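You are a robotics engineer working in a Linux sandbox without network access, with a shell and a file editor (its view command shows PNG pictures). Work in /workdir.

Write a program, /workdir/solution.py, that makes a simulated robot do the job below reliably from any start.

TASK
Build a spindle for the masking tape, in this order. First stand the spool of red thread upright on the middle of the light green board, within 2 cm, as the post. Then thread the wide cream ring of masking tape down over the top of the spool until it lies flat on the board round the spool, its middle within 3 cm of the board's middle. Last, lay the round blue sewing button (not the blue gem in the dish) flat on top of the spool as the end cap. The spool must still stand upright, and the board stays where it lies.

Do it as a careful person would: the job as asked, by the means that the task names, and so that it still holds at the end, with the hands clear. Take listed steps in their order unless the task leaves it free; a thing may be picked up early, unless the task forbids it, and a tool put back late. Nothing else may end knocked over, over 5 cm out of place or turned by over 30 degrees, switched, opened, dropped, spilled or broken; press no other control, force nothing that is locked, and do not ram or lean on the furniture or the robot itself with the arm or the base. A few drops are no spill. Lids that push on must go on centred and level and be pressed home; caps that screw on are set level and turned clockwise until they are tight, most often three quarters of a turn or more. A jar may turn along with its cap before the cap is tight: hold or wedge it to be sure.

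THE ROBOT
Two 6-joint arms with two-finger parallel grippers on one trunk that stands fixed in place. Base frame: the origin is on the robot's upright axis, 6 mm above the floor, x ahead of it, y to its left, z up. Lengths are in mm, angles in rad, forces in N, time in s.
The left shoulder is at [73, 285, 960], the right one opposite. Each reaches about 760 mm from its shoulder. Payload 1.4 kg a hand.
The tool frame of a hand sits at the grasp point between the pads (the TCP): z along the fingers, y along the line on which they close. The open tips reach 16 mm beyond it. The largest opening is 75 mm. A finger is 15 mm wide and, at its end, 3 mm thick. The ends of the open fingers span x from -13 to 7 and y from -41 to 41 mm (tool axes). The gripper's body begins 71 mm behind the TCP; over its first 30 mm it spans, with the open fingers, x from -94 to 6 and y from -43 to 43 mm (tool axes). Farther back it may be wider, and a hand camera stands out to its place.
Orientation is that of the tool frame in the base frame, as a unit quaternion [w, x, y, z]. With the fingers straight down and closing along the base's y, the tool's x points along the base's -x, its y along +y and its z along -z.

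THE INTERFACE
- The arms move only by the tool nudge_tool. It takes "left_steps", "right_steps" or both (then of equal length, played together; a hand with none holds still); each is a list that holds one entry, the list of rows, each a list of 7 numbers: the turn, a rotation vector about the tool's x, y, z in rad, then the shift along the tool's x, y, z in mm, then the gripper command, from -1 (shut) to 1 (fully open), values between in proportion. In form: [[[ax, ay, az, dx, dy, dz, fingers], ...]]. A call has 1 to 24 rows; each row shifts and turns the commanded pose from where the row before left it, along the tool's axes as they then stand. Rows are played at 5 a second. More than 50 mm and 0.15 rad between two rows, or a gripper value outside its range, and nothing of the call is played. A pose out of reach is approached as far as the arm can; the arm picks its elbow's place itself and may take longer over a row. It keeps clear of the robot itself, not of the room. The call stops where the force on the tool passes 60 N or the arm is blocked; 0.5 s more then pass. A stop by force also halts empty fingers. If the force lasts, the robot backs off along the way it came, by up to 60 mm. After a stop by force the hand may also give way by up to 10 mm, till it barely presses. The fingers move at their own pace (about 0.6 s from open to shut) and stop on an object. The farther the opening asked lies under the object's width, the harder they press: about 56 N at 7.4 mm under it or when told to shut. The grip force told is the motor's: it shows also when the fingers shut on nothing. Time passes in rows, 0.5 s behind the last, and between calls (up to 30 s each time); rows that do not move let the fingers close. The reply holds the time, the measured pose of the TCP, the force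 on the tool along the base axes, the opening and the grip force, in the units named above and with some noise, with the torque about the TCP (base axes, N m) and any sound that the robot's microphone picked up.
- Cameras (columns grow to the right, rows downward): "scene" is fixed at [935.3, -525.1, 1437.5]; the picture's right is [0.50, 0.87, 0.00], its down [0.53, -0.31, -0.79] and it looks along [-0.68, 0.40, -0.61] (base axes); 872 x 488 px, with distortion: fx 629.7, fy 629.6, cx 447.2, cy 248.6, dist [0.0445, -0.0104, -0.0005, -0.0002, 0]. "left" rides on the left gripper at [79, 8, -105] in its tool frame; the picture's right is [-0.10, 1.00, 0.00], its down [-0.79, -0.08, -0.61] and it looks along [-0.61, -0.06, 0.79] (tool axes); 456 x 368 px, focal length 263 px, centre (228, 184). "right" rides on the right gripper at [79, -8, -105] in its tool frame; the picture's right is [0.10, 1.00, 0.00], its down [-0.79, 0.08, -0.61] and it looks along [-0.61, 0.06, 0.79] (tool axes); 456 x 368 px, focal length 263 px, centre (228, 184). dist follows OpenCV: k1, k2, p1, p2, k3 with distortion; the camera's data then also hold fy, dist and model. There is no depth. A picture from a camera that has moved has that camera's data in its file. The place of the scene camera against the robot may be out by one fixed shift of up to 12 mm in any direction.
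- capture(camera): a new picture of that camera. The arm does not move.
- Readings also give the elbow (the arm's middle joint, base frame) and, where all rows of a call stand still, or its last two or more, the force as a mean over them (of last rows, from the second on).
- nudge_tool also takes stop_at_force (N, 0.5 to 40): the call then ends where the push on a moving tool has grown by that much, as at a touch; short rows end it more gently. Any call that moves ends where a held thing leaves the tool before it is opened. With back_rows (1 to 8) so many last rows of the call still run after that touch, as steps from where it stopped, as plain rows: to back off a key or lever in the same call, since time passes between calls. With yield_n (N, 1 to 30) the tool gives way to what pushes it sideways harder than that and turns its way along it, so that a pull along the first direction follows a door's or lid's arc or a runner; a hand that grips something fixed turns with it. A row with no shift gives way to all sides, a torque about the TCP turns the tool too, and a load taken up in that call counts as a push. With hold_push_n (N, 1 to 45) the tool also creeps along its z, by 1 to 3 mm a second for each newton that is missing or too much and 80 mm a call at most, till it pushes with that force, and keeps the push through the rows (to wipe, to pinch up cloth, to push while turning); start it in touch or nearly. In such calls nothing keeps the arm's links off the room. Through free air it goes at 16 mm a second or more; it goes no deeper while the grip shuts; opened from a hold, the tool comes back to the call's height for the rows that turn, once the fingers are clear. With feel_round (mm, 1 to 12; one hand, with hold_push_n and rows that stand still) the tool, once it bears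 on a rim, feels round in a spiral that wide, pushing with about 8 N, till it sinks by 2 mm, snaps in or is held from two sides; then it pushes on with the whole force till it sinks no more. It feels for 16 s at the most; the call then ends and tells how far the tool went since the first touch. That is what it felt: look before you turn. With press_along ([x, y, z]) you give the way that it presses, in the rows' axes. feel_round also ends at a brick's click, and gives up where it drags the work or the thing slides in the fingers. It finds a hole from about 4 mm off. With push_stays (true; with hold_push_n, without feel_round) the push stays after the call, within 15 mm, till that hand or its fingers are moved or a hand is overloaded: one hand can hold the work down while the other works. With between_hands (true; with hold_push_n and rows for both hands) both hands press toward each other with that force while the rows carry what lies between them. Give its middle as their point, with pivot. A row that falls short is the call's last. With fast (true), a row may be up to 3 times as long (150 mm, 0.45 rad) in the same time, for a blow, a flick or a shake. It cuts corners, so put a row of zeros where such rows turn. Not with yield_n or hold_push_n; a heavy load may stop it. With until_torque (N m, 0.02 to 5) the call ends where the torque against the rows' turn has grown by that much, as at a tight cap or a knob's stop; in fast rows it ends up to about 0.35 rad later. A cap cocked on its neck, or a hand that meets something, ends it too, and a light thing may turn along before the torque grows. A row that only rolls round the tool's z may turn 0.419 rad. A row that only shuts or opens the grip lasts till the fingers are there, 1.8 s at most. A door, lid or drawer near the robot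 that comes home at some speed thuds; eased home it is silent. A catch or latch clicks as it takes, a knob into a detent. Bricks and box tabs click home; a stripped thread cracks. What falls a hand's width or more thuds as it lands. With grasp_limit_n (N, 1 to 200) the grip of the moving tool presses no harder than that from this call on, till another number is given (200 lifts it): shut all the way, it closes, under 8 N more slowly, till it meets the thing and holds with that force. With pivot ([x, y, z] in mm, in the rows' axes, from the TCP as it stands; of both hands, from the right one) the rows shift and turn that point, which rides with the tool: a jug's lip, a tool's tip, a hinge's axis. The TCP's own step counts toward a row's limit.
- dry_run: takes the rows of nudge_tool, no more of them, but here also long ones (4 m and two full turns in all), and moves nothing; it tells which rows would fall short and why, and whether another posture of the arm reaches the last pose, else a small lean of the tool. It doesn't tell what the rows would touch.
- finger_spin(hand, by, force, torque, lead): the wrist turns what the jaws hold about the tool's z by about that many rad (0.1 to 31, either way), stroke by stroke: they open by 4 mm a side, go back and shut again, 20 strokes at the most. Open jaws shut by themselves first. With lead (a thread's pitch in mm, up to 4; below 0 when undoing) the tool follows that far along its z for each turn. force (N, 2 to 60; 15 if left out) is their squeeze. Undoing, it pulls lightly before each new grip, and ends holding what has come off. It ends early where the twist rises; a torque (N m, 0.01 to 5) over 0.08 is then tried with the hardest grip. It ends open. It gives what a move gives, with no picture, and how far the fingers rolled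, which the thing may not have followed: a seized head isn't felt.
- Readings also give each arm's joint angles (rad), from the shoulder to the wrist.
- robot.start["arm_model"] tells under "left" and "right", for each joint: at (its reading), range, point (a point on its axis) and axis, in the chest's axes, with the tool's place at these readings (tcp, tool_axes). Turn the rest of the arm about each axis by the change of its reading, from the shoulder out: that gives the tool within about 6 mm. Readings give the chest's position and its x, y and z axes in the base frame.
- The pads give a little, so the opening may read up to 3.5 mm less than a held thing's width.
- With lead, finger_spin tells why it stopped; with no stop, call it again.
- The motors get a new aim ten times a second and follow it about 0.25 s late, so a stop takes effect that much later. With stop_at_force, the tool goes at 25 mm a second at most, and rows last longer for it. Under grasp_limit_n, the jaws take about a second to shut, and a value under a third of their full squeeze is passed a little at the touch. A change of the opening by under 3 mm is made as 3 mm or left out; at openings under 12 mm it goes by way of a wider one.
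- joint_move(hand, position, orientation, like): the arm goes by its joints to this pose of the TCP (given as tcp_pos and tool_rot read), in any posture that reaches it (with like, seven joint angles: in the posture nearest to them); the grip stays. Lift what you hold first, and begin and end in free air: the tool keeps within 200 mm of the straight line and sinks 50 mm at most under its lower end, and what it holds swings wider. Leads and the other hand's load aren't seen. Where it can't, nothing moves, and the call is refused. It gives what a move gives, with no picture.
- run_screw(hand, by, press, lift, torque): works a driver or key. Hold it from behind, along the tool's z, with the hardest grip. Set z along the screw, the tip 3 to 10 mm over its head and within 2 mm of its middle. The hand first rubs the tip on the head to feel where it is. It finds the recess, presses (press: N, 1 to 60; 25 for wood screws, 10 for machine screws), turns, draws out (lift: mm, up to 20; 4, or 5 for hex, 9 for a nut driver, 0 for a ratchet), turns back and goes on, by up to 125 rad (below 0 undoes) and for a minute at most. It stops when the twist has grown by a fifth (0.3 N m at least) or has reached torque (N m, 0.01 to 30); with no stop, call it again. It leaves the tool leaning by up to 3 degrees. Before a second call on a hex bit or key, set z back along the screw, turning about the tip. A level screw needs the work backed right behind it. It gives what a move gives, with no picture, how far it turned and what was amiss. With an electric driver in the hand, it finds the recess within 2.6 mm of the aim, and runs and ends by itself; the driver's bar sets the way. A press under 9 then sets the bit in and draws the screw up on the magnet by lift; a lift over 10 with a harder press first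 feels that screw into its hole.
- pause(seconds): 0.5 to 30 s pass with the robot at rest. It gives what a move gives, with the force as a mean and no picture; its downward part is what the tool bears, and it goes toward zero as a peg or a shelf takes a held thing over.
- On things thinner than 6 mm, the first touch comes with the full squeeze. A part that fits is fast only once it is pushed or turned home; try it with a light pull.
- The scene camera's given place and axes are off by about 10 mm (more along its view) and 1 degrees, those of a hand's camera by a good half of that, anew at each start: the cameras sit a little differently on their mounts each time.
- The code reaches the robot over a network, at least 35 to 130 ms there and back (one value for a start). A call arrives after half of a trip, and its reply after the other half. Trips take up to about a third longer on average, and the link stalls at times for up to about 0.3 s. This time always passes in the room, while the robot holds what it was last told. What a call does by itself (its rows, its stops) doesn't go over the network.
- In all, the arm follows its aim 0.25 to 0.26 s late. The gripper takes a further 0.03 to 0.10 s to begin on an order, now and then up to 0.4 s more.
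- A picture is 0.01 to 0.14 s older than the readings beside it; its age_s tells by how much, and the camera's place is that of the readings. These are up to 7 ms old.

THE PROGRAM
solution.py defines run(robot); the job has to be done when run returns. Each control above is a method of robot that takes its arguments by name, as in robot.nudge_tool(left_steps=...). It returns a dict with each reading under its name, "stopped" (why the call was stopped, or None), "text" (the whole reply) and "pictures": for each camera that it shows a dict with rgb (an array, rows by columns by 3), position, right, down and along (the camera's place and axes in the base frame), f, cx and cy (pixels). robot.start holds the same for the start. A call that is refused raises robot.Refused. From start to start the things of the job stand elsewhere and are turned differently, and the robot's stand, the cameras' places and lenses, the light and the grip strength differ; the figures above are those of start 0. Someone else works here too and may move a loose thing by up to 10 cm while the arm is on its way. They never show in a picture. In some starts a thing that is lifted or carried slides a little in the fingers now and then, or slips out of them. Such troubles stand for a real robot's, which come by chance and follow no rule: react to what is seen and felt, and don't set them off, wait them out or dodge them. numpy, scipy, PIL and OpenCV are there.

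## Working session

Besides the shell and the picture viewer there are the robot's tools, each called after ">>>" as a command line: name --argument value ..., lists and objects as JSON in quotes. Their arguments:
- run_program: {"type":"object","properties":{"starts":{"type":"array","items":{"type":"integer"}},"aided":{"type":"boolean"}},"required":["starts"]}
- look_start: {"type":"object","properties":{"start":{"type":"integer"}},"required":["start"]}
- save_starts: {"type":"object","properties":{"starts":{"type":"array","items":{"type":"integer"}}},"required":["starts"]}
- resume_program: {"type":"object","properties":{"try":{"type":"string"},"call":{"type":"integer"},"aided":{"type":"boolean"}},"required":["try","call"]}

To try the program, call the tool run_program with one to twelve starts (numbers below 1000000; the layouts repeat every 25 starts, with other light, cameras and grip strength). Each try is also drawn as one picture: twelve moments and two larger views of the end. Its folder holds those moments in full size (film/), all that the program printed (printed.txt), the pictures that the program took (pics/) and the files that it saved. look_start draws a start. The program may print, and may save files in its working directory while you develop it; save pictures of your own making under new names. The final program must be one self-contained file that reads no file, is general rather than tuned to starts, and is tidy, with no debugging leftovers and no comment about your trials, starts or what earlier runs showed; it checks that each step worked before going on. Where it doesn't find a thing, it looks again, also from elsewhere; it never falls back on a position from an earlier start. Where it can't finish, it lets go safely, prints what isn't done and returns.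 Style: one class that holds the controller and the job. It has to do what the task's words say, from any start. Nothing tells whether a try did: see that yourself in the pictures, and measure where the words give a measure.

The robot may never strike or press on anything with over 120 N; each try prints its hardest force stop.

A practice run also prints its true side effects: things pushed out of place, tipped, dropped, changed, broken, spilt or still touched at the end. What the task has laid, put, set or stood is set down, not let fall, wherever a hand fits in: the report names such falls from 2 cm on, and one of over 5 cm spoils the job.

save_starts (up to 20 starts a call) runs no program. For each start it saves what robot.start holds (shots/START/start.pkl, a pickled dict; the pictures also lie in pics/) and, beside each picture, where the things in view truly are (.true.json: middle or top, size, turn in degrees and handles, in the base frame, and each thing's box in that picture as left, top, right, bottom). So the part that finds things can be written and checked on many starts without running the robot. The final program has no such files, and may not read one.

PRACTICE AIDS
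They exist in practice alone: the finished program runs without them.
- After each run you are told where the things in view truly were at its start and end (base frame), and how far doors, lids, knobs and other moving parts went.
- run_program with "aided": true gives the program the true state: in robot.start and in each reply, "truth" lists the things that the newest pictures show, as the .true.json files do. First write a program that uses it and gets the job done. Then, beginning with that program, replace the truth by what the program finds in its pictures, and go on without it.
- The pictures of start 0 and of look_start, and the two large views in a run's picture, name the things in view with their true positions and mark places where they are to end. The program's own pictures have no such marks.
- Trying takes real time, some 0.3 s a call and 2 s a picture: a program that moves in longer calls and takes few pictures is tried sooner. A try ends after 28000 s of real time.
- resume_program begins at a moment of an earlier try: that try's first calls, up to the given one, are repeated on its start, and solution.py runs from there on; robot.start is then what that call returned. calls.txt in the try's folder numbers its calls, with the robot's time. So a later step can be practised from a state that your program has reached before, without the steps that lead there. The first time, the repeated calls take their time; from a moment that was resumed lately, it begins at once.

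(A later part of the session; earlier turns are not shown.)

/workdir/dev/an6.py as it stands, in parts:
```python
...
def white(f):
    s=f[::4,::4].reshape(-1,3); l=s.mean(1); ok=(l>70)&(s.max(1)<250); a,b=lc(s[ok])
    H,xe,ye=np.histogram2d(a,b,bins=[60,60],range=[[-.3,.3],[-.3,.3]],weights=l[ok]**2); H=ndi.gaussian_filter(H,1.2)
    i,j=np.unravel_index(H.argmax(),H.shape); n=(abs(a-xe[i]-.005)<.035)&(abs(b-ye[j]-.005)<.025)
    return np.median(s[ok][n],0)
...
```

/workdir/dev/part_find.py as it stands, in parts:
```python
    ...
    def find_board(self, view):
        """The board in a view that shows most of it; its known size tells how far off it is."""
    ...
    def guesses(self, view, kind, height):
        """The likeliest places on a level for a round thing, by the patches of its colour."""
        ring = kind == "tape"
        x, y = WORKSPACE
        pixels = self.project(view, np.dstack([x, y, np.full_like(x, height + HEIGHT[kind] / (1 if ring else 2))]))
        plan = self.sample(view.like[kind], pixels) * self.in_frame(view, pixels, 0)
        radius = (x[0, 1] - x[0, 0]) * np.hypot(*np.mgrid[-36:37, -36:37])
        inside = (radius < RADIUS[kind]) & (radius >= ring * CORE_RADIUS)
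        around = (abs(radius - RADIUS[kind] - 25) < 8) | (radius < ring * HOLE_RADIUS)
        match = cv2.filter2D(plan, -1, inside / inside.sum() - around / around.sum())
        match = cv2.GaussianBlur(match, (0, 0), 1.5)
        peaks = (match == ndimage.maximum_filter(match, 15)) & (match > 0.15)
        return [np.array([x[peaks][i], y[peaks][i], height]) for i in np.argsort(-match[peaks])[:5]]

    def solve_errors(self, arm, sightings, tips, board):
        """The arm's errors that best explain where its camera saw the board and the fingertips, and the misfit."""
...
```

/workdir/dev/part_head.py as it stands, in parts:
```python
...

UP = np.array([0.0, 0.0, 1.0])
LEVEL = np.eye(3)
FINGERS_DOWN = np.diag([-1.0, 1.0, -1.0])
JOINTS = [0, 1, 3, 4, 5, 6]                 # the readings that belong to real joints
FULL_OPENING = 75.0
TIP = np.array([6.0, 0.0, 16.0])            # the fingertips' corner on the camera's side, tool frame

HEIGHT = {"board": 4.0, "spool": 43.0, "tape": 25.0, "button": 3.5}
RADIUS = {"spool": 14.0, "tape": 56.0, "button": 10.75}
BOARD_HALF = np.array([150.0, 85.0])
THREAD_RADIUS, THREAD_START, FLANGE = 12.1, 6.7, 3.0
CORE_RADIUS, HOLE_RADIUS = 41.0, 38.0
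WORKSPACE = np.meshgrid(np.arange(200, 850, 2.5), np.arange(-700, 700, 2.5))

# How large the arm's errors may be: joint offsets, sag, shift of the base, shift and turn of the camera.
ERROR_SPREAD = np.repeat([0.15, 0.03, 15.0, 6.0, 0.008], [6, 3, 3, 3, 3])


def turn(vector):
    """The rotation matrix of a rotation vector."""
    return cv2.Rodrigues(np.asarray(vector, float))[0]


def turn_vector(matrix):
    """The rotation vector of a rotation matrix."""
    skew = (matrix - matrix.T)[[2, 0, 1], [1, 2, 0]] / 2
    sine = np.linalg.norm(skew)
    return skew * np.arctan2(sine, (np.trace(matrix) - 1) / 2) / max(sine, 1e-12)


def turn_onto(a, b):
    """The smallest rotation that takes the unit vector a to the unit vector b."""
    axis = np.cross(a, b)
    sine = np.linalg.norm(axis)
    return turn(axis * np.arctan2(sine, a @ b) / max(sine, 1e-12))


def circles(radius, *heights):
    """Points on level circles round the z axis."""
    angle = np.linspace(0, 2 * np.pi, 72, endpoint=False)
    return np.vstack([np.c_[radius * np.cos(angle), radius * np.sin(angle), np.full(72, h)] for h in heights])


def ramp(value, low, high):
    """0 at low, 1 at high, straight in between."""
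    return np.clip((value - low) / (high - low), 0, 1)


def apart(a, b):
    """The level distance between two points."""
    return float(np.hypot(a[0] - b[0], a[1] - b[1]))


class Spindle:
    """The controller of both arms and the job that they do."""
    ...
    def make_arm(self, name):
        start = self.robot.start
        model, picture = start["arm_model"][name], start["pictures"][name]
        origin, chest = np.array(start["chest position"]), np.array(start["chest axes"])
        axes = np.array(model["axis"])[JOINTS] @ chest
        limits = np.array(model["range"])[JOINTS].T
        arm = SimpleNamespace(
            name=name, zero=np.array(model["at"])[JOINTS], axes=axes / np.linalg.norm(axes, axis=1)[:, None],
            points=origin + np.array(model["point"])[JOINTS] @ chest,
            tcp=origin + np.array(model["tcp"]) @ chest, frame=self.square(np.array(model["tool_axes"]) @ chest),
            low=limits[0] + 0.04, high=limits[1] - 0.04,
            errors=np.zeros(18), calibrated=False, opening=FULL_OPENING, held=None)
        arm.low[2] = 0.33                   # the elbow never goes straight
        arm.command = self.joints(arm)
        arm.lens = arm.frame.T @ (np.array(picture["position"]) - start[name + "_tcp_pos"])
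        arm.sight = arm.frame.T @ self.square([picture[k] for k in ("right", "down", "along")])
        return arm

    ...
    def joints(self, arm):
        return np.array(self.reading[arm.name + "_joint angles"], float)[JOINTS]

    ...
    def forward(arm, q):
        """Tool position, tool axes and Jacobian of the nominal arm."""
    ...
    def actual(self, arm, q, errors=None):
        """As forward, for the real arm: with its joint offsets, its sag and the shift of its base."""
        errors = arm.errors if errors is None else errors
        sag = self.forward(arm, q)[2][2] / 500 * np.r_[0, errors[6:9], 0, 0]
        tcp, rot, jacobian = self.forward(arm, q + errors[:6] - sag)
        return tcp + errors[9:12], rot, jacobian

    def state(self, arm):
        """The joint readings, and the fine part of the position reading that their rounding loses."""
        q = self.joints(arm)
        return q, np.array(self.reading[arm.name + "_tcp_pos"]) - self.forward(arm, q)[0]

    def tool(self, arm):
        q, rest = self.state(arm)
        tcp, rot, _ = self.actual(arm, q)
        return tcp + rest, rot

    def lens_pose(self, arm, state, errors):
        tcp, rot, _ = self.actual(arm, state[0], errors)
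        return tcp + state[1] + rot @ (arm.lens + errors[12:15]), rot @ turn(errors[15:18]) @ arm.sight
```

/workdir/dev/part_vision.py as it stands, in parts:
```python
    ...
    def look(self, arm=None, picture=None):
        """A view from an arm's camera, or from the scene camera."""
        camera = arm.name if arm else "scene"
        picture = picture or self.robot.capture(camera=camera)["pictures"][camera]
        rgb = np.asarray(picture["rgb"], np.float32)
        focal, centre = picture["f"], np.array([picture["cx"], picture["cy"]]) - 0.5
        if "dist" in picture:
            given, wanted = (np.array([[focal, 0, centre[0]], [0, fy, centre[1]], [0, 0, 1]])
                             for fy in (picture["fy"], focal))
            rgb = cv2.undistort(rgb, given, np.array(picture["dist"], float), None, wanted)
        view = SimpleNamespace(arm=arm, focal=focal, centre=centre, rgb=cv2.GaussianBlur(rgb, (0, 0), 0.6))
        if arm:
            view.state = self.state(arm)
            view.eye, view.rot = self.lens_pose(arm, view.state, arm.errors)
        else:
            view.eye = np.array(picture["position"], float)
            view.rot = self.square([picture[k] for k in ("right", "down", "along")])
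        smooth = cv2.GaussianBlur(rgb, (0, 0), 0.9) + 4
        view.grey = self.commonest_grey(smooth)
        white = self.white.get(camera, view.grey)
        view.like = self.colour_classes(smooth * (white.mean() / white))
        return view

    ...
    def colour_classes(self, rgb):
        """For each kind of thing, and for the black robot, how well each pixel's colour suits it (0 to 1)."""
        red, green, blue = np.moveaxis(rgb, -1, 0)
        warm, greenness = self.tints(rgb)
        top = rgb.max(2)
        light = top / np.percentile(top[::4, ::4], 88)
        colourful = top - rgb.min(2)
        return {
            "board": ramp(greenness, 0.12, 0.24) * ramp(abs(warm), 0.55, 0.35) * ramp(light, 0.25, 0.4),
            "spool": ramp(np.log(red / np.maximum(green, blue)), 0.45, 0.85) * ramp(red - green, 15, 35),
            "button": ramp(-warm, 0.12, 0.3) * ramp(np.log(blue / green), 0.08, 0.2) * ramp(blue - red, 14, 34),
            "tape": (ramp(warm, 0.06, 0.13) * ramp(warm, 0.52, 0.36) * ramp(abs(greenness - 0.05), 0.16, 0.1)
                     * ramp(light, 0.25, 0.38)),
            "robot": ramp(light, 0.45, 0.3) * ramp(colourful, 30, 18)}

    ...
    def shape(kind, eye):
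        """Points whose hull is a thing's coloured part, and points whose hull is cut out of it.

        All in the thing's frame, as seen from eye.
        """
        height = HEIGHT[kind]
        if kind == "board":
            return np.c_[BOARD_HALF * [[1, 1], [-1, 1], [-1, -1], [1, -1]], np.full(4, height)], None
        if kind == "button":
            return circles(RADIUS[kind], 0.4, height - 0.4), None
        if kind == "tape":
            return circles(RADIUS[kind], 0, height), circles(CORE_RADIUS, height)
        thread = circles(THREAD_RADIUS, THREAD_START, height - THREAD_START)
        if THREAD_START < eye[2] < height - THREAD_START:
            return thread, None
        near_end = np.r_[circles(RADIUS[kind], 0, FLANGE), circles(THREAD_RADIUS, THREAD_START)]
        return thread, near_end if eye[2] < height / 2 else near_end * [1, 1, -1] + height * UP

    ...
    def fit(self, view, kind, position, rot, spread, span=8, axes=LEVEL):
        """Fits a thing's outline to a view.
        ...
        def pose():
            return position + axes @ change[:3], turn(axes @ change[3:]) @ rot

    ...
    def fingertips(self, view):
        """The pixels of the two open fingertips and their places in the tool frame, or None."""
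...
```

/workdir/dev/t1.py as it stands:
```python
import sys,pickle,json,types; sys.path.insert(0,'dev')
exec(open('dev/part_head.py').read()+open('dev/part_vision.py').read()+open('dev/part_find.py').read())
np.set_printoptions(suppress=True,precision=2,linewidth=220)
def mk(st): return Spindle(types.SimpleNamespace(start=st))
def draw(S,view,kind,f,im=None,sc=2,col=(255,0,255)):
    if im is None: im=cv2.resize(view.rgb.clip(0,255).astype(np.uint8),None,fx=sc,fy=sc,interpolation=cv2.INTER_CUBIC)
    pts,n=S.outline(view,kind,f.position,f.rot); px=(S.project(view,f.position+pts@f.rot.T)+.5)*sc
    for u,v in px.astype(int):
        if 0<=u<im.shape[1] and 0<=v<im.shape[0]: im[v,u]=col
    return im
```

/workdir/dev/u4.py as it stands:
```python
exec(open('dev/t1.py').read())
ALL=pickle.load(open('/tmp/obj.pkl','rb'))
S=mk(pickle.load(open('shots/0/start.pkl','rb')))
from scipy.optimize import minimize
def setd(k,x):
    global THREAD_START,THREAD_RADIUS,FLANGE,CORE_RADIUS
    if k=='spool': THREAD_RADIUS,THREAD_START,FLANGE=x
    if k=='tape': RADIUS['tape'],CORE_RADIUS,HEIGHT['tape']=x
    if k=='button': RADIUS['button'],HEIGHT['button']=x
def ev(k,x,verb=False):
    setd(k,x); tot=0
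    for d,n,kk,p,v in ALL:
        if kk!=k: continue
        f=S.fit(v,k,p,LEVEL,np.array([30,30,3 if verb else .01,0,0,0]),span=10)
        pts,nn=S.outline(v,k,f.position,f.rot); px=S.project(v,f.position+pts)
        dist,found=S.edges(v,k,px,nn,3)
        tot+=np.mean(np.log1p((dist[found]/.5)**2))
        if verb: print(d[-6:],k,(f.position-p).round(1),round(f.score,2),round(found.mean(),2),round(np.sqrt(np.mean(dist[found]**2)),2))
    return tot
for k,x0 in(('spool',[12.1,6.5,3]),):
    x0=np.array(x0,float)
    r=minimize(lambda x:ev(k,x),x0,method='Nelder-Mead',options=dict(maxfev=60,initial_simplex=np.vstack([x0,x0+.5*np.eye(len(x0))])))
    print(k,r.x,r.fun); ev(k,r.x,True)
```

View /tmp/m.png

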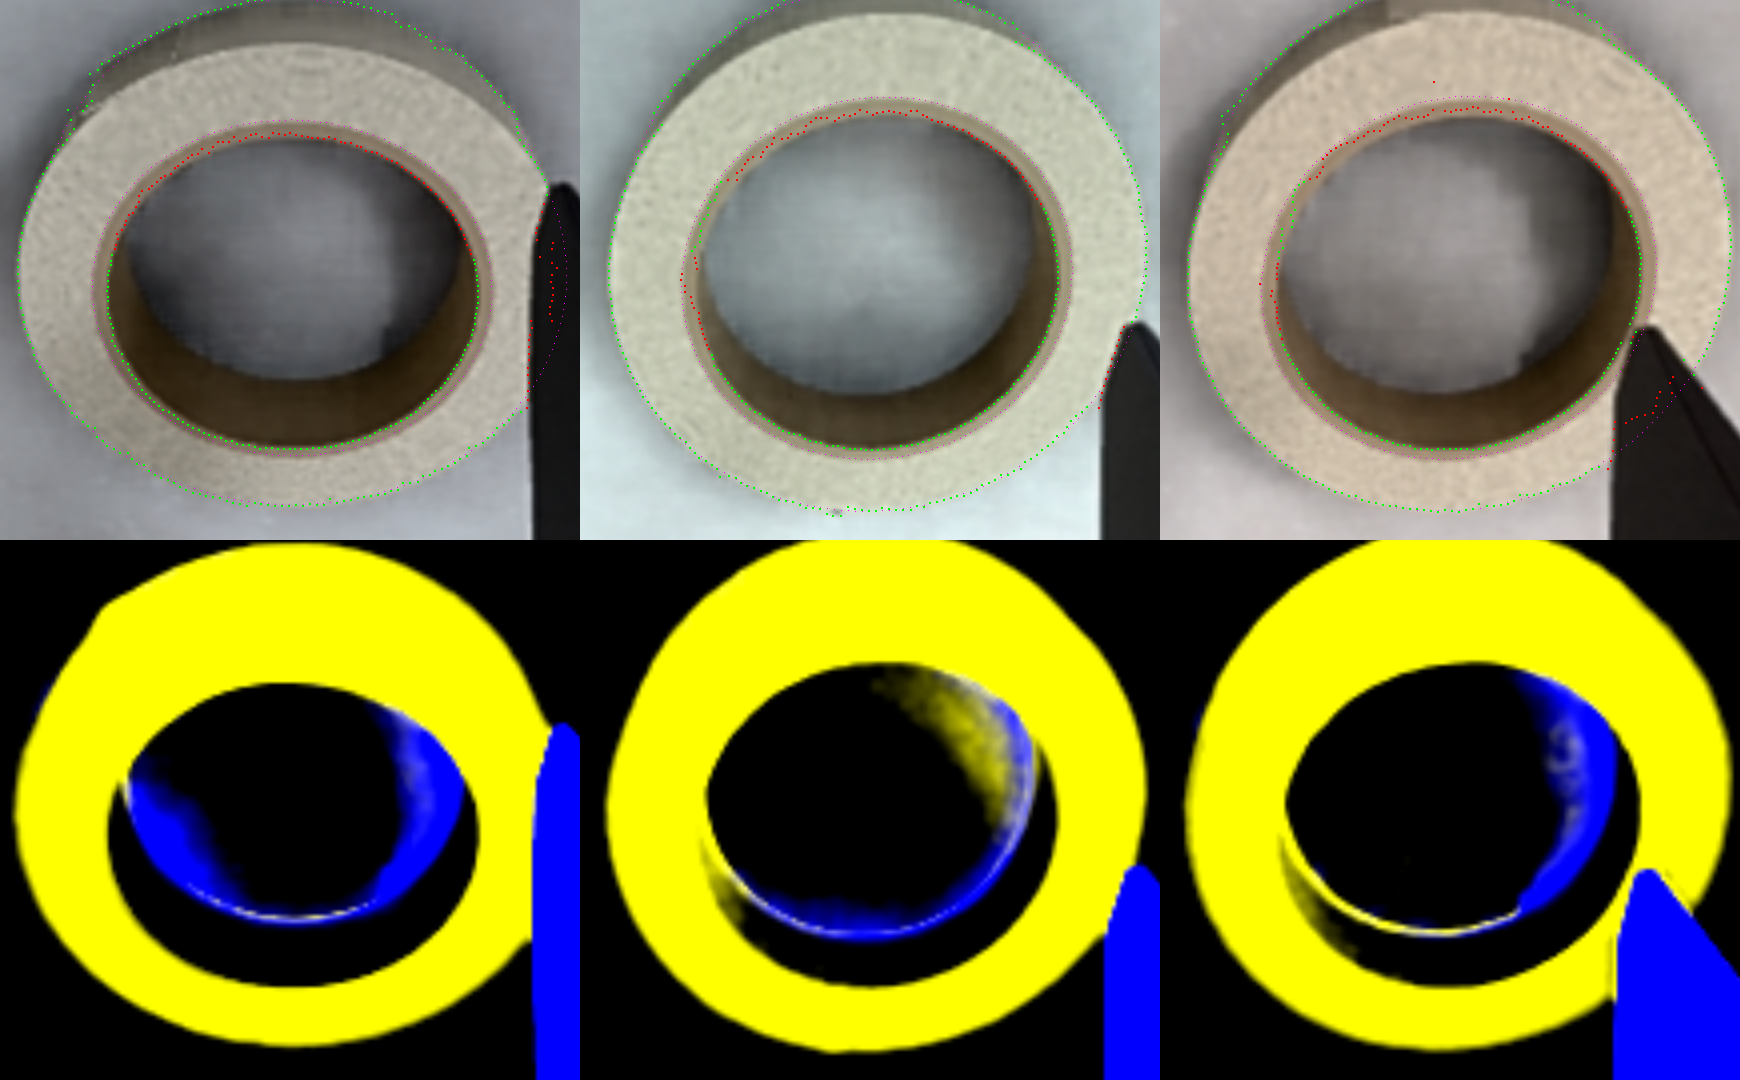

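```bash
cd /workdir; sed -i 's/circles(CORE_RADIUS, height)/circles(HOLE_RADIUS, height)/; s/ramp(light, 0.45, 0.3)/ramp(light, 0.36, 0.24)/' dev/part_vision.py; sed -i 's/CORE_RADIUS, HOLE_RADIUS = 41.0, 38.0/HOLE_RADIUS = 38.0/; s/= 12.1, 6.7, 3.0/= 12.1, 6.8, 3.3/' dev/part_head.py; sed -i 's/ring \* CORE_RADIUS/ring * HOLE_RADIUS/; s/(radius < ring \* HOLE_RADIUS)/(radius < ring * (HOLE_RADIUS - 4))/' dev/part_find.py; sed -i "s/CORE_RADIUS/HOLE_RADIUS/g; s/(('spool',\[12.1,6.5,3\]),)/(('tape',[55,38,25]),)/" dev/u4.py; python dev/u2.py >/dev/null; python dev/u4.py
```

```text
tape [55.07 37.5  26.97] 12.449881347506059
start1 tape [-3.8 -4.3  4.9] 0.95 0.97 0.61
start1 tape [-2.9 -4.5  2.1] 0.95 0.92 0.53
start1 tape [-2.1 -5.2  1.6] 0.94 0.89 0.53
start1 tape [-1.4 -6.2  1.1] 0.96 0.87 0.47
start1 tape [-3.5 -4.6  4.1] 0.96 0.97 0.54
start4 tape [ -3.6 -14.7   1.6] 0.95 0.99 0.6
start4 tape [  0.2 -11.7  -0.7] 0.92 0.95 0.68
start4 tape [  0.1 -11.7  -1.8] 0.94 0.85 0.49
start4 tape [ -2.  -12.7   0. ] 0.97 0.9 0.46
start9 tape [-2. -7. -0.] 0.96 0.92 0.43
start9 tape [-3.4 -6.4 -3.1] 0.94 0.92 0.59
start9 tape [-1.5 -6.7 -3.4] 0.96 0.86 0.5
start9 tape [-1.  -6.5 -4.1] 0.98 0.84 0.43
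start9 tape [-2.1 -7.1 -1.2] 0.95 0.91 0.55
```

```bash
cd /workdir; cat > dev/u6.py <<'E'
exec(open('dev/t1.py').read())
from scipy.spatial.transform import Rotation as Rot
for d in ['runs/002_start0','runs/003_start4','runs/004_start0']:
    L=pickle.load(open(d+'/log.pkl','rb')); st=L[0][2]; S=mk(st)
    for arm in S.arms:
        R=[];E=[];C=[]
        for k,a,r in L:
            if k=='go' and a[0]==arm.name:
                S.reading=r; q,rest=S.state(arm); R.append(rest)
                p,rot,J=S.forward(arm,q); E.append(np.linalg.solve(J,np.r_[a[1]-p-rest,turn_vector(a[2]@rot.T)])*1000)
            if k=='cap' and a[0]==arm.name and R:
                C.append(np.array(r['pictures'][arm.name]['position'])-(p+rest+rot@arm.lens))
        print(d,arm.name,'rest',np.mean(R,0),np.std(R,0),'creep',np.mean(C,0),np.std(C,0))
        print('   lag p15/p50/p85',np.percentile(E,[15,50,85],0).round(0).tolist())
print(arm.low,arm.high,arm.points[0],arm.lens, S.arms[0].lens)
print(L[1][2]['text'])
E
python dev/u6.py
```

```text
runs/002_start0 right rest [-0.05  0.23 -0.19] [0.22 0.26 0.22] creep [-0.2  -0.15 -0.13] [0.16 0.2  0.13]
   lag p15/p50/p85 [[-0.0, 302.0, -808.0, 200.0, -2.0, 10.0], [21.0, 354.0, -575.0, 285.0, 7.0, 23.0], [43.0, 478.0, -476.0, 356.0, 8.0, 338.0]]
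runs/002_start0 left rest [-0.12  0.2  -0.04] [0.29 0.24 0.28] creep [-0.12  0.12  0.03] [0.21 0.17 0.17]
   lag p15/p50/p85 [[-189.0, 427.0, -1149.0, 264.0, -2.0, -179.0], [-154.0, 515.0, -826.0, 318.0, 3.0, -150.0], [-113.0, 671.0, -635.0, 507.0, 4.0, 140.0]]
runs/003_start4 right rest [-0.21 -0.05 -0.01] [0.3  0.27 0.33] creep [-0.12 -0.07 -0.07] [0.17 0.21 0.24]
   lag p15/p50/p85 [[0.0, 96.0, -1206.0, 74.0, -4.0, -2.0], [5.0, 190.0, -348.0, 163.0, 4.0, 8.0], [38.0, 618.0, -173.0, 625.0, 10.0, 35.0]]
runs/003_start4 left rest [-0.22 -0.1   0.02] [0.22 0.35 0.34] creep [-0.11 -0.05 -0.03] [0.16 0.19 0.2 ]
   lag p15/p50/p85 [[-4.0, -13.0, -26.0, -3.0, -7.0, 0.0], [4.0, 2.0, -7.0, 3.0, -0.0, 2.0], [5.0, 22.0, 5.0, 18.0, 4.0, 4.0]]
runs/004_start0 right rest [-0.15  0.22 -0.14] [0.21 0.12 0.16] creep [ 0.06 -0.05 -0.29] [0.09 0.15 0.17]
   lag p15/p50/p85 [[-7.0, -11.0, -10.0, -3.0, -9.0, -7.0], [-2.0, 6.0, -3.0, 6.0, -9.0, 2.0], [4.0, 9.0, 5.0, 11.0, 5.0, 8.0]]
runs/004_start0 left rest [-0.14  0.19 -0.06] [0.26 0.36 0.42] creep [-0.13  0.28 -0.37] [0. 0. 0.]
   lag p15/p50/p85 [[-3.0, -8.0, -10.0, -8.0, -1.0, -1.0], [-1.0, 5.0, -3.0, 2.0, -0.0, 4.0], [3.0, 10.0, 10.0, 7.0, 0.0, 5.0]]
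[-2.54 -1.5   0.33 -1.5   0.07 -2.02] [2.98 2.02 3.01 1.5  3.07 2.02] [ 60.13 299.89 919.2 ] [  79.34    8.   -104.85] [  79.06   -8.24 -104.44]
t: 1.0
left_tcp_pos: [378.5, 61.6, 900.5]
left_tool_rot: [-0.001, -0.004, 1.0, -0.001]
left_force: [-4.1, 3.7, -1.5]
left_moment: [0.04, 0.01, 0.09]
left_grip_width: 74.9
left_finger_force: 0.1
left_joint angles: [0.579, 0.667, 0.0, 1.251, 1.225, 1.567, 0.59]
left_elbow: [213.0, 200.1, 1168.1]
right_tcp_pos: [201.5, -520.3, 972.8]
right_tool_rot: [-0.003, 0.001, 1.0, -0.007]
right_force: [-0.2, -0.2, 0.3]
right_moment: [-0.01, 0.01, 0.01]
right_grip_width: 74.9
right_finger_force: 0.0
right_joint angles: [-0.864, 0.054, 0.0, 1.798, 1.281, 1.583, -0.862]
right_elbow: [82.0, -326.0, 1224.1]
chest position: [0.1, -0.1, 960.1]
chest axes: [[1.0, 0.0, 0.0], [0.0, 1.0, 0.0], [0.0, 0.0, 1.0]]
```

```bash
cd /workdir; python - <<'E'
p='dev/part_head.py'; s=open(p).read()
a=s.index('UP = np.array'); b=s.index('def turn(vector)')
s=s[:a]+'''UP = np.array([0.0, 0.0, 1.0])
LEVEL = np.eye(3)

# The robot.
JOINTS = [0, 1, 3, 4, 5, 6]                 # the readings that belong to real joints
ELBOW, STRAIGHT_ELBOW = 2, 0.24
EASY_POSTURE = np.array([0.0, 0.7, 1.2, 0.8, 1.57, 0.0])
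FRICTION = np.array([3.5, 10, 10, 9, 4, 4.5]) / 1000        # how far each joint trails its aim
ERROR_SPREAD = np.repeat([0.15, 0.03, 25.0, 6.0, 0.008], [6, 3, 3, 3, 3])   # see actual and lens_pose
FINGERS_DOWN = np.diag([-1.0, 1.0, -1.0])
FULL_OPENING = 75.0
TIP = np.array([6.0, 0.0, 16.0])            # the fingertips' corner on the camera's side, tool frame
CAMERA, CAMERA_RADIUS = np.array([85.0, 0.0, -113.0]), 15.0
PITCHES = np.radians(np.arange(0, 55, 2))   # outward leans of the fingers, which add reach
TWISTS = np.radians([0, 20, -20, 40, -40])
WORKSPACE = np.meshgrid(np.arange(200, 850, 2.5), np.arange(-700, 700, 2.5))

# The things.
HEIGHT = {"board": 4.0, "spool": 43.0, "tape": 25.0, "button": 3.4}
RADIUS = {"spool": 14.0, "tape": 55.1, "button": 10.55}
BOARD_HALF = np.array([150.0, 85.0])
THREAD_RADIUS, THREAD_START, FLANGE = 12.1, 6.8, 3.3
HOLE_RADIUS = 37.7

# How each is gripped: the width between the pads, the opening before, the squeeze in N.
WIDTH = {"spool": 2 * THREAD_RADIUS, "tape": RADIUS["tape"] - HOLE_RADIUS, "button": 2 * RADIUS["button"]}
OPENING = {"spool": 62.0, "tape": 44.0, "button": 40.0}
SQUEEZE = {"spool": 22.0, "tape": 35.0, "button": 18.0}


'''+s[b:]
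s=s.replace('''            errors=np.zeros(18), calibrated=False, opening=FULL_OPENING, held=None)
        arm.low[2] = 0.33                   # the elbow never goes straight
''','''            errors=np.zeros(len(ERROR_SPREAD)), calibrated=False, way=np.zeros(6), fingers=1.0, held=None)
        arm.low[ELBOW] = STRAIGHT_ELBOW + 0.15
''')
a=s.index('    def state(self, arm):')
s=s[:a]+'''    def tool(self, arm):
        return self.actual(arm, self.joints(arm))[:2]

    def lens_pose(self, arm, q, errors):
        """The real place and axes of the hand's camera, which is shifted and turned on its mount."""
        tcp, rot, _ = self.actual(arm, q, errors)
        return tcp + rot @ (arm.lens + errors[12:15]), rot @ turn(errors[15:18]) @ arm.sight

    def inverse(self, arm, position, rot, q, margin=0.0):
        """The joint readings near q that bring the real tool closest to a pose, and the miss that is left."""
        low, high = arm.low + margin * np.array([1, 1, 4, 1, 1, 1]), arm.high - margin
        weight = np.repeat([1.0, 120.0], 3)
        q = np.clip(q, low, high)
        for _ in range(40):
            tcp, axes, jacobian = self.actual(arm, q)
            miss, jacobian = weight * np.r_[position - tcp, turn_vector(rot @ axes.T)], weight[:, None] * jacobian
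            pull = jacobian.T @ miss
            jacobian[:, (q <= low) & (pull < 0) | (q >= high) & (pull > 0)] = 0
            step = np.linalg.solve(jacobian.T @ jacobian + (miss @ miss / 4 + 1) * np.eye(6), jacobian.T @ miss)
            q = np.clip(q + step, low, high)
            if abs(step).max() < 1e-4:
                break
        return q, np.linalg.norm(miss)

    def reaches(self, arm, position, rot):
        start = EASY_POSTURE + np.eye(6)[0] * self.bearing(arm, position)
        return self.inverse(arm, position, rot, start, margin=0.04)[1] < 1

    @staticmethod
    def bearing(arm, position):
        return np.arctan2(position[1] - arm.points[0][1], position[0] - arm.points[0][0])

    def attitude(self, arm, position, pitch, twist=0.0):
        """Tool axes with level jaws and the fingers leaning by pitch towards position, or twist beside it."""
        return turn(UP * (self.bearing(arm, position) + twist)) @ turn([0, -pitch, 0]) @ FINGERS_DOWN

'''
open(p,'w').write(s)
p='dev/part_vision.py'; s=open(p).read()
s=s.replace("view.state = self.state(arm)","view.joints = self.joints(arm)").replace("view.state","view.joints").replace("0.4, height - 0.4","1.0, height - 1.0")
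open(p,'w').write(s)
p='dev/part_find.py'; s=open(p).read()
s=s.replace("view.state","view.joints")
open(p,'w').write(s)
E
cat > dev/part_motion.py <<'E'
    # ------------------------------------------------------------------ motion

    def send(self, arm, rows, **options):
        """Plays rows of steps; where the arm is held up, its command is taken anew from the readings."""
        for first in range(0, len(rows), 24):
            steps = [[[*map(float, row), float(arm.fingers)] for row in rows[first:first + 24]]]
            self.reading = self.robot.nudge_tool(**{arm.name + "_steps": steps}, **options)
            if self.reading["stopped"] or "out of reach" in self.reading["text"]:
                arm.command, arm.way = self.joints(arm), np.zeros(6)
                return False
        return True

    def follow(self, arm, path):
        """Takes the joint readings through path, aiming each joint ahead by its friction."""
        passed = self.joints(arm)
        trim = np.clip(arm.command - passed - arm.way * FRICTION, -0.04, 0.04)
        position, rot, _ = self.forward(arm, arm.command)
        rows = []
        for q in path:
            moves = abs(q - passed) > 0.001
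            arm.way, passed = np.where(moves, np.sign(q - passed), arm.way), np.where(moves, q, passed)
            arm.command = np.clip(q + trim + arm.way * FRICTION, arm.low - 0.03, arm.high + 0.02)
            aim, axes, _ = self.forward(arm, arm.command)
            shift, spin = aim - position, turn_vector(rot.T @ axes)
            count = int(max(np.linalg.norm(shift) / 48, np.linalg.norm(spin) / 0.14)) + 1
            rows += [np.r_[spin, shift @ rot @ turn(spin * k / count)] / count for k in range(count)]
            position, rot = aim, axes
        return self.send(arm, rows + [np.zeros(6)])

    def way_to(self, arm, position, rot, pace):
        """Poses from the tool's to the given one, round the arm's own axis, at most pace apart."""
        start, start_rot = self.tool(arm)
        base, first, last = arm.points[0], self.bearing(arm, start), self.bearing(arm, position)
        back = turn(UP * (first - last))
        shift, spin = base + back @ (position - base) - start, turn_vector(start_rot.T @ back @ rot)
        length = np.linalg.norm(shift) + abs(last - first) * apart(start, base) + 200 * np.linalg.norm(spin)
        poses = []
        for share in np.linspace(0, 1, int(length / pace) + 2)[1:]:
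            swing = turn(UP * share * (last - first))
            poses.append((base + swing @ (start + share * shift - base), swing @ start_rot @ turn(share * spin)))
        return poses

    def go_through(self, arm, poses):
        path = [self.joints(arm)]
        for position, rot in poses:
            path.append(self.inverse(arm, position, rot, path[-1])[0])
        return self.follow(arm, path[1:])

    def settle(self, arm, position, rot, tolerance):
        """Corrects the command until the tool has come to rest at the pose."""
        goal = self.inverse(arm, position, rot, self.joints(arm))[0]
        position, rot, _ = self.actual(arm, goal)
        for _ in range(8):
            tcp, axes = self.tool(arm)
            if np.linalg.norm(position - tcp) < tolerance and np.linalg.norm(turn_vector(rot @ axes.T)) < 0.02:
                break
            if not self.follow(arm, [goal]):
                return False
        return True

    def move(self, arm, position, rot, tolerance=None, pace=8.0):
        """A short, slow, direct move."""
        arrived = self.go_through(arm, self.way_to(arm, position, rot, pace))
        return arrived and (tolerance is None or self.settle(arm, position, rot, tolerance))

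    def shift(self, arm, by, **options):
        position, rot = self.tool(arm)
        return self.move(arm, position + by, rot, **options)

    def headroom(self, arm, position, rot, opening, ignore=None):
        """How far the fingers, the camera and what is held stay above the known things on the table."""
        fingers = [[x, side * (opening / 2 + thickness), z] for side in (-1, 1)
                   for x, thickness, z in ((6, 2, 16), (-4, 2, 16), (7, 8, -10), (7, 16, -35))]
        points = np.r_[position + np.array(fingers) @ rot.T, [position + rot @ CAMERA - CAMERA_RADIUS * UP]]
        if arm.held:
            rim = arm.held.position + circles(RADIUS[arm.held.kind], 0) @ arm.held.rot.T
            points = np.r_[points, position + rim @ rot.T]
        room = np.inf
        for kind in RADIUS.keys() & self.things.keys() - {ignore}:
            thing = self.things[kind]
            over = np.hypot(*(points - thing.position)[:, :2].T) < RADIUS[kind] + 12
            room = min([room, *(points[over, 2] - thing.position[2] - HEIGHT[kind])])
        return room

    def travel(self, arm, position, rot, clearance=30.0, pace=30.0):
        """A longer move, which rises over the known things on its way."""
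        poses = self.way_to(arm, position, rot, pace / 3)
        opening = self.reading[arm.name + "_grip_width"]
        rises = np.array([max(0.0, clearance - self.headroom(arm, *pose, opening)) for pose in poses])
        steps = np.arange(len(poses))
        rises = np.max(rises - abs(steps[:, None] - steps) * pace / 4, 1) * ramp(steps[-1] - steps, 0, 3)
        return self.go_through(arm, [(p + rise * UP, r) for (p, r), rise in zip(poses, rises)][::-3][::-1])

    def set_opening(self, arm, opening):
        arm.fingers = 2 * opening / FULL_OPENING - 1
        self.send(arm, np.zeros((2, 6)))

    def grip(self, arm, force):
        arm.fingers = -1.0
        self.send(arm, np.zeros((7, 6)), grasp_limit_n=force)
        return self.reading[arm.name + "_grip_width"]

    def rise(self, arm, height):
        """Lifts the tool to this height over the table, if it is lower."""
        position, rot = self.tool(arm)
        lack = self.table + height - position[2]
        if lack > 5:
            self.move(arm, position + lack * (UP - rot[:, 2] * [1, 1, 0] / 2), rot, pace=20)

    def park(self, arm, bearing=0.0):
        """Draws the arm back, out of the other's way and clear of the things."""
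        position = arm.points[0] + arm.errors[9:12] + turn(UP * bearing) @ [240.0, 0.0, 55.0]
        if np.linalg.norm(self.tool(arm)[0] - position) > 30:
            self.rise(arm, 110)
            self.travel(arm, position, self.attitude(arm, position, 0.05), pace=40)

    def make_room(self, arm):
        for other in self.arms:
            if other is not arm:
                self.park(other)

    def lower(self, arm, gap, most=9.0):
        """Goes down through a gap and on until the tool is held up, by so much more at the most."""
        position, rot = self.tool(arm)
        for depth in gap + np.arange(2, most + 1, 2.5):
            self.move(arm, position - depth * UP, rot, pace=4)
            if self.tool(arm)[0][2] > position[2] - depth + 2:
                return True
        return False

E
cat > dev/part_job.py <<'E'
    # ------------------------------------------------------------------ knowing where things are

    def sight(self, view, kind, guess, within=40.0):
        """Looks for a thing lying flat near guess, and notes where it is."""
        places = [guess] + [p for p in self.guesses(view, kind, guess[2]) if apart(p, guess) < within]
        fits = [self.fit(view, kind, place, LEVEL, np.array([30, 30, 2.5, 0, 0, 0]), span=8) for place in places]
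        fits = [f for f in fits if f and f.score > 0.6 and f.share > 0.4]
        if not fits:
            return None
        self.things[kind] = max(fits, key=lambda f: f.share)
        return self.things[kind]

    def survey(self):
        """Finds the board, and with it the table, in the scene camera's picture."""
        view = self.look(picture=self.robot.start["pictures"]["scene"])
        board = self.find_board(view)
        if not board:
            raise RuntimeError("the green board is nowhere to be seen")
        self.white["scene"], self.table = view.grey, board.position[2]
        board.rot = turn_onto(board.rot[:, 2], UP) @ board.rot
        self.things["board"] = board
        for kind in RADIUS:
            self.sight(view, kind, board.position, within=np.inf)

    def view_from(self, arm, target, distance, twist=0.0, lean=0.0):
        """Brings the hand's camera to a distance from target, as steeply as it can plus lean, and looks."""
        for pitch in PITCHES:
            rot = self.attitude(arm, target, pitch, twist)
            position = target - rot @ (arm.lens + distance * np.array([-0.38, 0.0, 0.92]))
            if self.reaches(arm, position, rot):
                break
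        rot = self.attitude(arm, target, min(pitch + lean, PITCHES[-1]), twist)
        position = target - rot @ (arm.lens + distance * np.array([-0.38, 0.0, 0.92]))
        position[2] = max(position[2], self.table + 90)
        self.rise(arm, 90)
        self.travel(arm, position, rot, pace=40)
        return self.look(arm)

    def calibrate(self, arm):
        """Learns the arm's errors from views of the board."""
        board, sightings, tips = self.things["board"], [], []
        self.set_opening(arm, FULL_OPENING)
        for distance, twist, lean in ((380, 0, 0.1), (310, 0.5, 0), (350, -0.45, 0.25), (300, 0, 0.4), (250, 0, 0)):
            view = self.view_from(arm, board.position, distance, twist, lean)
            self.white.setdefault(arm.name, view.grey)
            seen = self.fit(view, "board", board.position, board.rot, np.repeat([40, 0.1], 3), span=48)
            tips += filter(None, [self.fingertips(view)])
            if seen and seen.score > 0.75 and seen.share > 0.3:
                sightings.append((view, seen))
                arm.errors, misfit = self.solve_errors(arm, sightings, tips, board)
        if len(sightings) < 3 or not tips:
            raise RuntimeError(f"the {arm.name} hand's camera does not see the board")
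        arm.low[ELBOW] = STRAIGHT_ELBOW + 0.15 + max(-0.05, -arm.errors[ELBOW])
        arm.calibrated = True

    def inspect(self, arm, kinds):
        """Looks at the board's middle and notes which of the things are there."""
        middle = self.things["board"].position + HEIGHT["board"] * UP
        view = self.view_from(arm, middle + 20 * UP, 230)
        for kind in kinds:
            self.things.pop(kind, None)
            self.sight(view, kind, self.goal(kind))

    # ------------------------------------------------------------------ picking and placing

    @staticmethod
    def hold(kind, pitch, side):
        """Where a thing's underside is in the tool frame when it is gripped; a ring hangs to one side."""
        up = np.array([-np.sin(pitch), 0.0, -np.cos(pitch)])
        if kind == "spool":
            return np.array([0.0, 0.0, 6.0]) - 27 * up
        if kind == "tape":
            return np.array([-3.0, side * (RADIUS[kind] + HOLE_RADIUS) / 2, -3.0]) - HEIGHT[kind] * up
        inward = np.array([np.cos(pitch), 0.0, -np.sin(pitch)])
        return TIP + np.interp(pitch, [0, 0.2, 0.7], [-5.0, -3.5, -0.5]) * inward

    def stance(self, arm, kind, place, pitch, side):
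        """A tool pose in reach and with room for the hand that holds a thing at place, or None."""
        hold = self.hold(kind, pitch, side)
        for twist in TWISTS:
            rot = self.attitude(arm, place - self.attitude(arm, place, pitch, twist) @ hold, pitch, twist)
            position = place - rot @ hold
            if not (self.reaches(arm, position, rot) and self.reaches(arm, position + 20 * UP, rot)):
                return None
            if self.headroom(arm, position, rot, OPENING[kind], ignore=kind) > -1:
                return position, rot
        return None

    def plan(self, kind, goal):
        """The arm and the least pitch that serve both to pick a thing up and to put it at goal."""
        place = self.things[kind].position
        for pitch in PITCHES:
            for arm in self.arms:
                side = np.sign(self.bearing(arm, place) - self.bearing(arm, goal)) or 1.0
                if all(self.stance(arm, kind, end, pitch, side) for end in (place, goal)):
                    return arm, pitch, side
        return None

    def pick(self, arm, kind, pitch, side):
        self.rise(arm, 90)
        self.set_opening(arm, OPENING[kind])
        for back in (120, 55, 0):
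            expected = self.things[kind].position
            stance = self.stance(arm, kind, expected, pitch, side)
            if not stance:
                return False
            position, rot = stance
            position = position + UP * (4 if kind == "button" else 0)
            if back == 120:
                self.travel(arm, position - back * rot[:, 2], rot)
            else:
                self.move(arm, position - back * rot[:, 2], rot, tolerance=2)
            seen = self.sight(self.look(arm), kind, expected, within=130)
            if not seen:
                del self.things[kind]
            if not seen or apart(seen.position, expected) > (50 if back == 120 else 12):
                return False
        hold = self.hold(kind, pitch, side)
        position = self.things[kind].position - rot @ hold
        if kind == "button":
            self.settle(arm, position + 4 * UP, rot, 1.2)
            self.lower(arm, 4)
        else:
            self.settle(arm, position, rot, 2)
        position, rot = self.tool(arm)
        width = self.grip(arm, SQUEEZE[kind])
        if not -6 < width - WIDTH[kind] < 8:
            return False
        place = rot.T @ (self.things.pop(kind).position - position)
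        arm.held = SimpleNamespace(kind=kind, position=np.r_[place[0], hold[1], place[2]], rot=rot.T)
        self.move(arm, position + 30 * UP, rot)
        return self.check_held(arm, self.look(arm))

    def check_held(self, arm, view):
        """Sees whether the thing is still in the fingers, and how it sits there."""
        held = arm.held
        if self.reading[arm.name + "_grip_width"] > WIDTH[held.kind] - 7:
            position, rot = self.tool(arm)
            spread = {"spool": [4, 1, 4, 0.03, 0.15, 0.03], "tape": [6, 2, 6, 0.1, 0.15, 0.1],
                      "button": [2, 1, 1.5, 0.05, 0.2, 0.05]}[held.kind]
            seen = self.fit(view, held.kind, position + rot @ held.position, rot @ held.rot, np.array(spread), 16, rot)
            if seen and seen.score > 0.5:
                held.position, held.rot = rot.T @ (seen.position - position), rot.T @ seen.rot
            return True
        arm.held = None
        return False

    def carrying_pose(self, arm, place, pitch):
        """The tool pose that has the held thing level with its underside at place."""
        held = arm.held
        rot = self.attitude(arm, place - self.attitude(arm, place, pitch) @ held.position, pitch)
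        rot = turn_onto(rot @ held.rot[:, 2], UP) @ rot
        return place - rot @ held.position, rot

    def place(self, arm, kind, pitch):
        goal = self.goal(kind)
        here = self.tool(arm)[0] + self.tool(arm)[1] @ arm.held.position
        toward = (goal - here) * [1, 1, 0] / max(apart(goal, here), 1)
        if kind != "spool":
            before = goal - toward * 110
            before[2] = self.table + 30
            self.travel(arm, *self.carrying_pose(arm, before, pitch), clearance=10, pace=20)
            view = self.look(arm)
            if not self.check_held(arm, view):
                return False
            self.sight(view, "spool", self.things["spool"].position)
            goal = self.goal(kind)
        over = {"spool": 26, "tape": HEIGHT["spool"] + 10, "button": 12}[kind]
        self.travel(arm, *self.carrying_pose(arm, goal + over * UP, pitch), clearance=10, pace=15)
        gaps = {"spool": (over, 7), "tape": (over, 10), "button": (over, 5)}[kind]
        for gap in gaps:
            self.move(arm, *self.carrying_pose(arm, goal + gap * UP, pitch), tolerance=1.5)
            view = self.look(arm)
            if not self.check_held(arm, view):
                return False
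            if kind == "button":
                self.sight(view, "spool", self.things["spool"].position, within=10)
                goal = self.goal(kind)
        if kind == "button":
            self.settle(arm, *self.carrying_pose(arm, goal + gap * UP, pitch), 1.2)
            self.move(arm, *self.carrying_pose(arm, goal + 1.2 * UP, pitch), tolerance=1.2, pace=3)
        else:
            self.settle(arm, *self.carrying_pose(arm, goal + gap * UP, pitch), 2)
            self.lower(arm, gap)
        self.things[kind] = SimpleNamespace(position=goal, rot=LEVEL)
        self.let_go(arm, {"spool": 55, "tape": 30, "button": 40}[kind])
        return True

    def let_go(self, arm, opening):
        arm.held = None
        self.set_opening(arm, opening)
        self.shift(arm, -50 * self.tool(arm)[1][:, 2])

    # ------------------------------------------------------------------ the job

    def goal(self, kind):
        if kind == "spool":
            return self.things["board"].position + HEIGHT["board"] * UP
        spool = self.things["spool"].position
        return spool + HEIGHT["spool"] * UP if kind == "button" else spool

    def transfer(self, kind):
        if kind not in self.things and not self.sight(self.look(), kind, self.things["board"].position, np.inf):
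            raise RuntimeError(f"the {kind} is nowhere to be seen")
        plan = self.plan(kind, self.goal(kind))
        if not plan:
            raise RuntimeError(f"the {kind} is out of reach")
        arm, pitch, side = plan
        self.make_room(arm)
        if not arm.calibrated:
            self.calibrate(arm)
            self.inspect(arm, list(RADIUS)[:list(RADIUS).index(kind)])
            return False
        if not self.pick(arm, kind, pitch, side):
            self.let_go(arm, OPENING[kind])
            return False
        if not self.place(arm, kind, pitch):
            return False
        self.inspect(arm, list(RADIUS)[:list(RADIUS).index(kind) + 1])
        return kind in self.things

    def run(self):
        try:
            self.survey()
            for kind in RADIUS:
                if not any(self.transfer(kind) for _ in range(5)):
                    raise RuntimeError(f"the {kind} is not in its place")
        except RuntimeError as trouble:
            print("Not done:", trouble)
        for arm in self.arms:
            self.park(arm)


def run(robot):
    Spindle(robot).run()
E
cat > dev/debug.py <<'E'


# ======== development wrapper
import pickle as _pk, functools as _ft, time as _time
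_LOG=open('trace.txt','w'); _D=[0]; _N=[0]; _TR=[None]; _VIEWS=[]
_NAME={'spool':'thread spool','board':'small green backdrop board','tape':'masking tape','button':'button'}
def _fmt(v):
    if isinstance(v,SimpleNamespace):
        if hasattr(v,'axes'): return v.name
        if hasattr(v,'focal'): return 'view%s'%getattr(v,'n','')
        return '<%s tilt %.1f%s>'%(_fmt(v.position),np.degrees(np.arccos(min(1,v.rot[2,2]))),' s%.2f/%.2f'%(v.score,v.share) if hasattr(v,'score') else '')
    if isinstance(v,np.ndarray):
        if v.shape==(3,3): return 'R(p%.1f)'%np.degrees(np.arccos(min(1,abs(v[2,2]))))
        return '['+' '.join('%.1f'%x if abs(v).max()>3 else '%.3f'%x for x in v.ravel()[:18])+']'
    if isinstance(v,(tuple,list)): return '('+', '.join(_fmt(x) for x in v[:6])+')'
    if isinstance(v,float): return '%.2f'%v
    if isinstance(v,dict): return '{}'
    return str(v)
def _say(*a): print('  '*_D[0]+' '.join(map(str,a)),file=_LOG,flush=True)
class _Robot:
    def __init__(s,r): s.r=r; s.start=r.start; s.Refused=r.Refused; _TR[0]=r.start.get('truth')
    def __getattr__(s,n):
        def f(**k):
            _N[0]+=1; r=getattr(s.r,n)(**k)
            if r.get('truth') is not None: _TR[0]=r['truth']
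            if r.get('stopped') or 'reach' in r['text'] or 'sound' in r['text']:
                _say('!!',_N[0],r.get('stopped'),[l for l in r['text'].split('\n') if not l.startswith(('left_','right_','chest','t:','truth'))])
            return r
        return f
def _wrap(name):
    f=getattr(Spindle,name)
    @_ft.wraps(f)
    def g(self,*a,**k):
        big=name in _BIG; n0=_N[0]
        head='%s(%s)'%(name,', '.join([_fmt(x) for x in a]+['%s=%s'%(x,_fmt(y)) for x,y in k.items()]))
        if big: _say('#%d t%.0f'%(n0,self.reading['t']),head)
        _D[0]+=1
        try: r=f(self,*a,**k)
        finally: _D[0]-=1
        x=''
        if name in('move','settle','travel','go_through'):
            x='calls %d err %s'%(_N[0]-n0,_fmt(self.tool(a[0])[0]-a[1])) if name!='go_through' else ''
        if name=='lower': x='calls %d at %s F %s'%(_N[0]-n0,_fmt(self.tool(a[0])[0]),self.reading[a[0].name+'_force'])
        if name=='look':
            r.n=_N[0]; head='look'
            if _TR[0]:
                b=[t for t in self.robot.start['truth'] if t['name']==_NAME['board']][0]
                off=(self.things['board'].position if 'board' in self.things else 0)-(np.array(b['centre'])-[0,0,2]) if not hasattr(self,'_off') else self._off
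                if 'board' in self.things: self._off=off
                x=' '.join('%s%s t%s'%(k,_fmt(np.array(t['centre'])+off-UP*HEIGHT[k]/2),t['tilt']) for k in RADIUS for t in _TR[0] if t['name']==_NAME[k])
            _VIEWS.append(dict(n=r.n,arm=r.arm and r.arm.name,eye=r.eye,rot=r.rot,table=self.table,things=dict(self.things),white=dict(self.white),tool=r.arm and self.tool(r.arm),held=r.arm and r.arm.held and SimpleNamespace(**vars(r.arm.held))))
        if name=='check_held' and a[0].held:
            p,R=self.tool(a[0]); h=a[0].held; x='tool %s world %s w %.1f'%(_fmt(h.position),_fmt(SimpleNamespace(position=p+R@h.position,rot=R@h.rot)),self.reading[a[0].name+'_grip_width'])
        if name=='solve_errors': head=name; r_='%s misfit %.1f n %d tips %d'%(np.round(np.r_[np.degrees(r[0][:9]),r[0][9:15]],1).tolist(),r[1],len(a[1]),len(a[2]))
        else: r_=_fmt(r)
        if name=='fit':
            _VIEWS[-1].setdefault('fits',[]).append((a[1],r))
            if not(r and r.score>.4): return r
            head='fit '+a[1]
        _say('=' if big else '#%d'%_N[0],name if big else head,'->',r_,x)
        return r
    setattr(Spindle,name,g)
_BIG=('transfer','pick','place','calibrate','inspect','search','locate','right_spool','touch_down','attempt','approach')
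for _n in _BIG+('plan','look','fit','sight','move','settle','travel','lower','grip','check_held','solve_errors','park','let_go'):
    if hasattr(Spindle,_n): _wrap(_n)
def run(robot):
    t0=_time.time()
    try:
        if 'HACK' in globals(): HACK(_Robot(robot))
        else: Spindle(_Robot(robot)).run()
    finally:
        _pk.dump(_VIEWS,open('views.pkl','wb')); print('calls',_N[0],'real %.0f'%(_time.time()-t0))
E
cat > dev/build.sh <<'E'
#!/bin/bash
cd /workdir/dev
cat part_head.py part_vision.py part_find.py part_motion.py part_job.py > ../solution.py
[ "$1" = final ] || cat debug.py $1 >> ../solution.py
python -c "import ast;ast.parse(open('../solution.py').read())"
E
chmod +x dev/build.sh; dev/build.sh; sed -i "s/+open('dev\/part_find.py').read())/+open('dev\/part_find.py').read()+open('dev\/part_motion.py').read()+open('dev\/part_job.py').read())/" dev/t1.py
cat > dev/u7.py <<'E'
exec(open('dev/t1.py').read())
import time
for s in range(15):
    st=pickle.load(open(f'shots/{s}/start.pkl','rb')); S=mk(st); t0=time.time(); S.survey(); out=f'{s} {time.time()-t0:.1f} '
    for a in S.arms: a.errors[9:12]=S.things['board'].position-[t for t in json.load(open(f'shots/{s}/pics/000_scene.true.json'))['things'] if 'board' in t['name']][0]['centre']
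    for k in RADIUS:
        if k not in S.things: out+=f' {k} missing'; S.things[k]=SimpleNamespace(position=S.goal(k),rot=LEVEL); continue
        t0=time.time(); p=S.plan(k,S.goal(k)); out+=f' | {k} {S.things[k].score:.2f} '+(f'{p[0].name} {np.degrees(p[1]):.0f} {p[2]}' if p else 'None')+f' {time.time()-t0:.1f}s'
        S.things[k].position=S.goal(k)
    print(out)
E
python dev/u7.py
```

```text
0 0.2  | spool 0.87 right 0 -1.0 0.0s | tape 0.80 None 0.7s | button 1.00 left 6 1.0 0.1s
1 0.2  | spool 0.83 right 18 -1.0 0.2s | tape 0.96 None 0.8s | button 1.00 left 18 1.0 0.2s
2 0.2  | spool 0.88 right 18 -1.0 0.2s | tape 0.91 None 0.7s | button 1.00 left 12 1.0 0.1s
3 0.2  | spool 0.84 right 34 -1.0 0.4s | tape 0.92 None 0.7s | button 1.00 left 28 1.0 0.3s
4 0.2  spool missing | tape 0.80 None 0.6s | button 1.00 left 0 1.0 0.0s
5 0.2  | spool 0.83 right 16 -1.0 0.2s | tape 0.98 None 0.8s | button 1.00 left 8 1.0 0.1s
6 0.2  | spool 0.89 right 48 -1.0 0.5s | tape 0.87 None 0.6s | button 1.00 left 24 1.0 0.3s
7 0.2  | spool 0.89 right 24 -1.0 0.3s | tape 0.77 None 0.8s | button 1.00 left 30 1.0 0.4s
8 0.2  | spool 0.92 right 20 -1.0 0.2s | tape 0.93 None 0.9s | button 1.00 right 18 1.0 0.2s
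9 0.2  | spool 0.84 right 30 -1.0 0.3s | tape 0.95 None 0.6s | button 1.00 left 32 1.0 0.4s
10 0.2  | spool 0.88 right 12 -1.0 0.1s | tape 0.96 None 0.8s | button 1.00 left 4 1.0 0.1s
11 0.2  | spool 0.88 right 20 -1.0 0.3s | tape 0.80 None 0.6s | button 1.00 left 4 1.0 0.1s
12 0.2  | spool 0.79 right 24 -1.0 0.3s | tape 0.85 None 0.8s | button 1.00 left 10 1.0 0.1s
13 0.3  | spool 0.86 right 16 -1.0 0.2s | tape 0.90 None 0.9s | button 1.00 left 0 1.0 0.0s
14 0.2  | spool 0.81 right 44 -1.0 0.5s | tape 0.80 None 0.7s | button 1.00 left 20 1.0 0.2s
```

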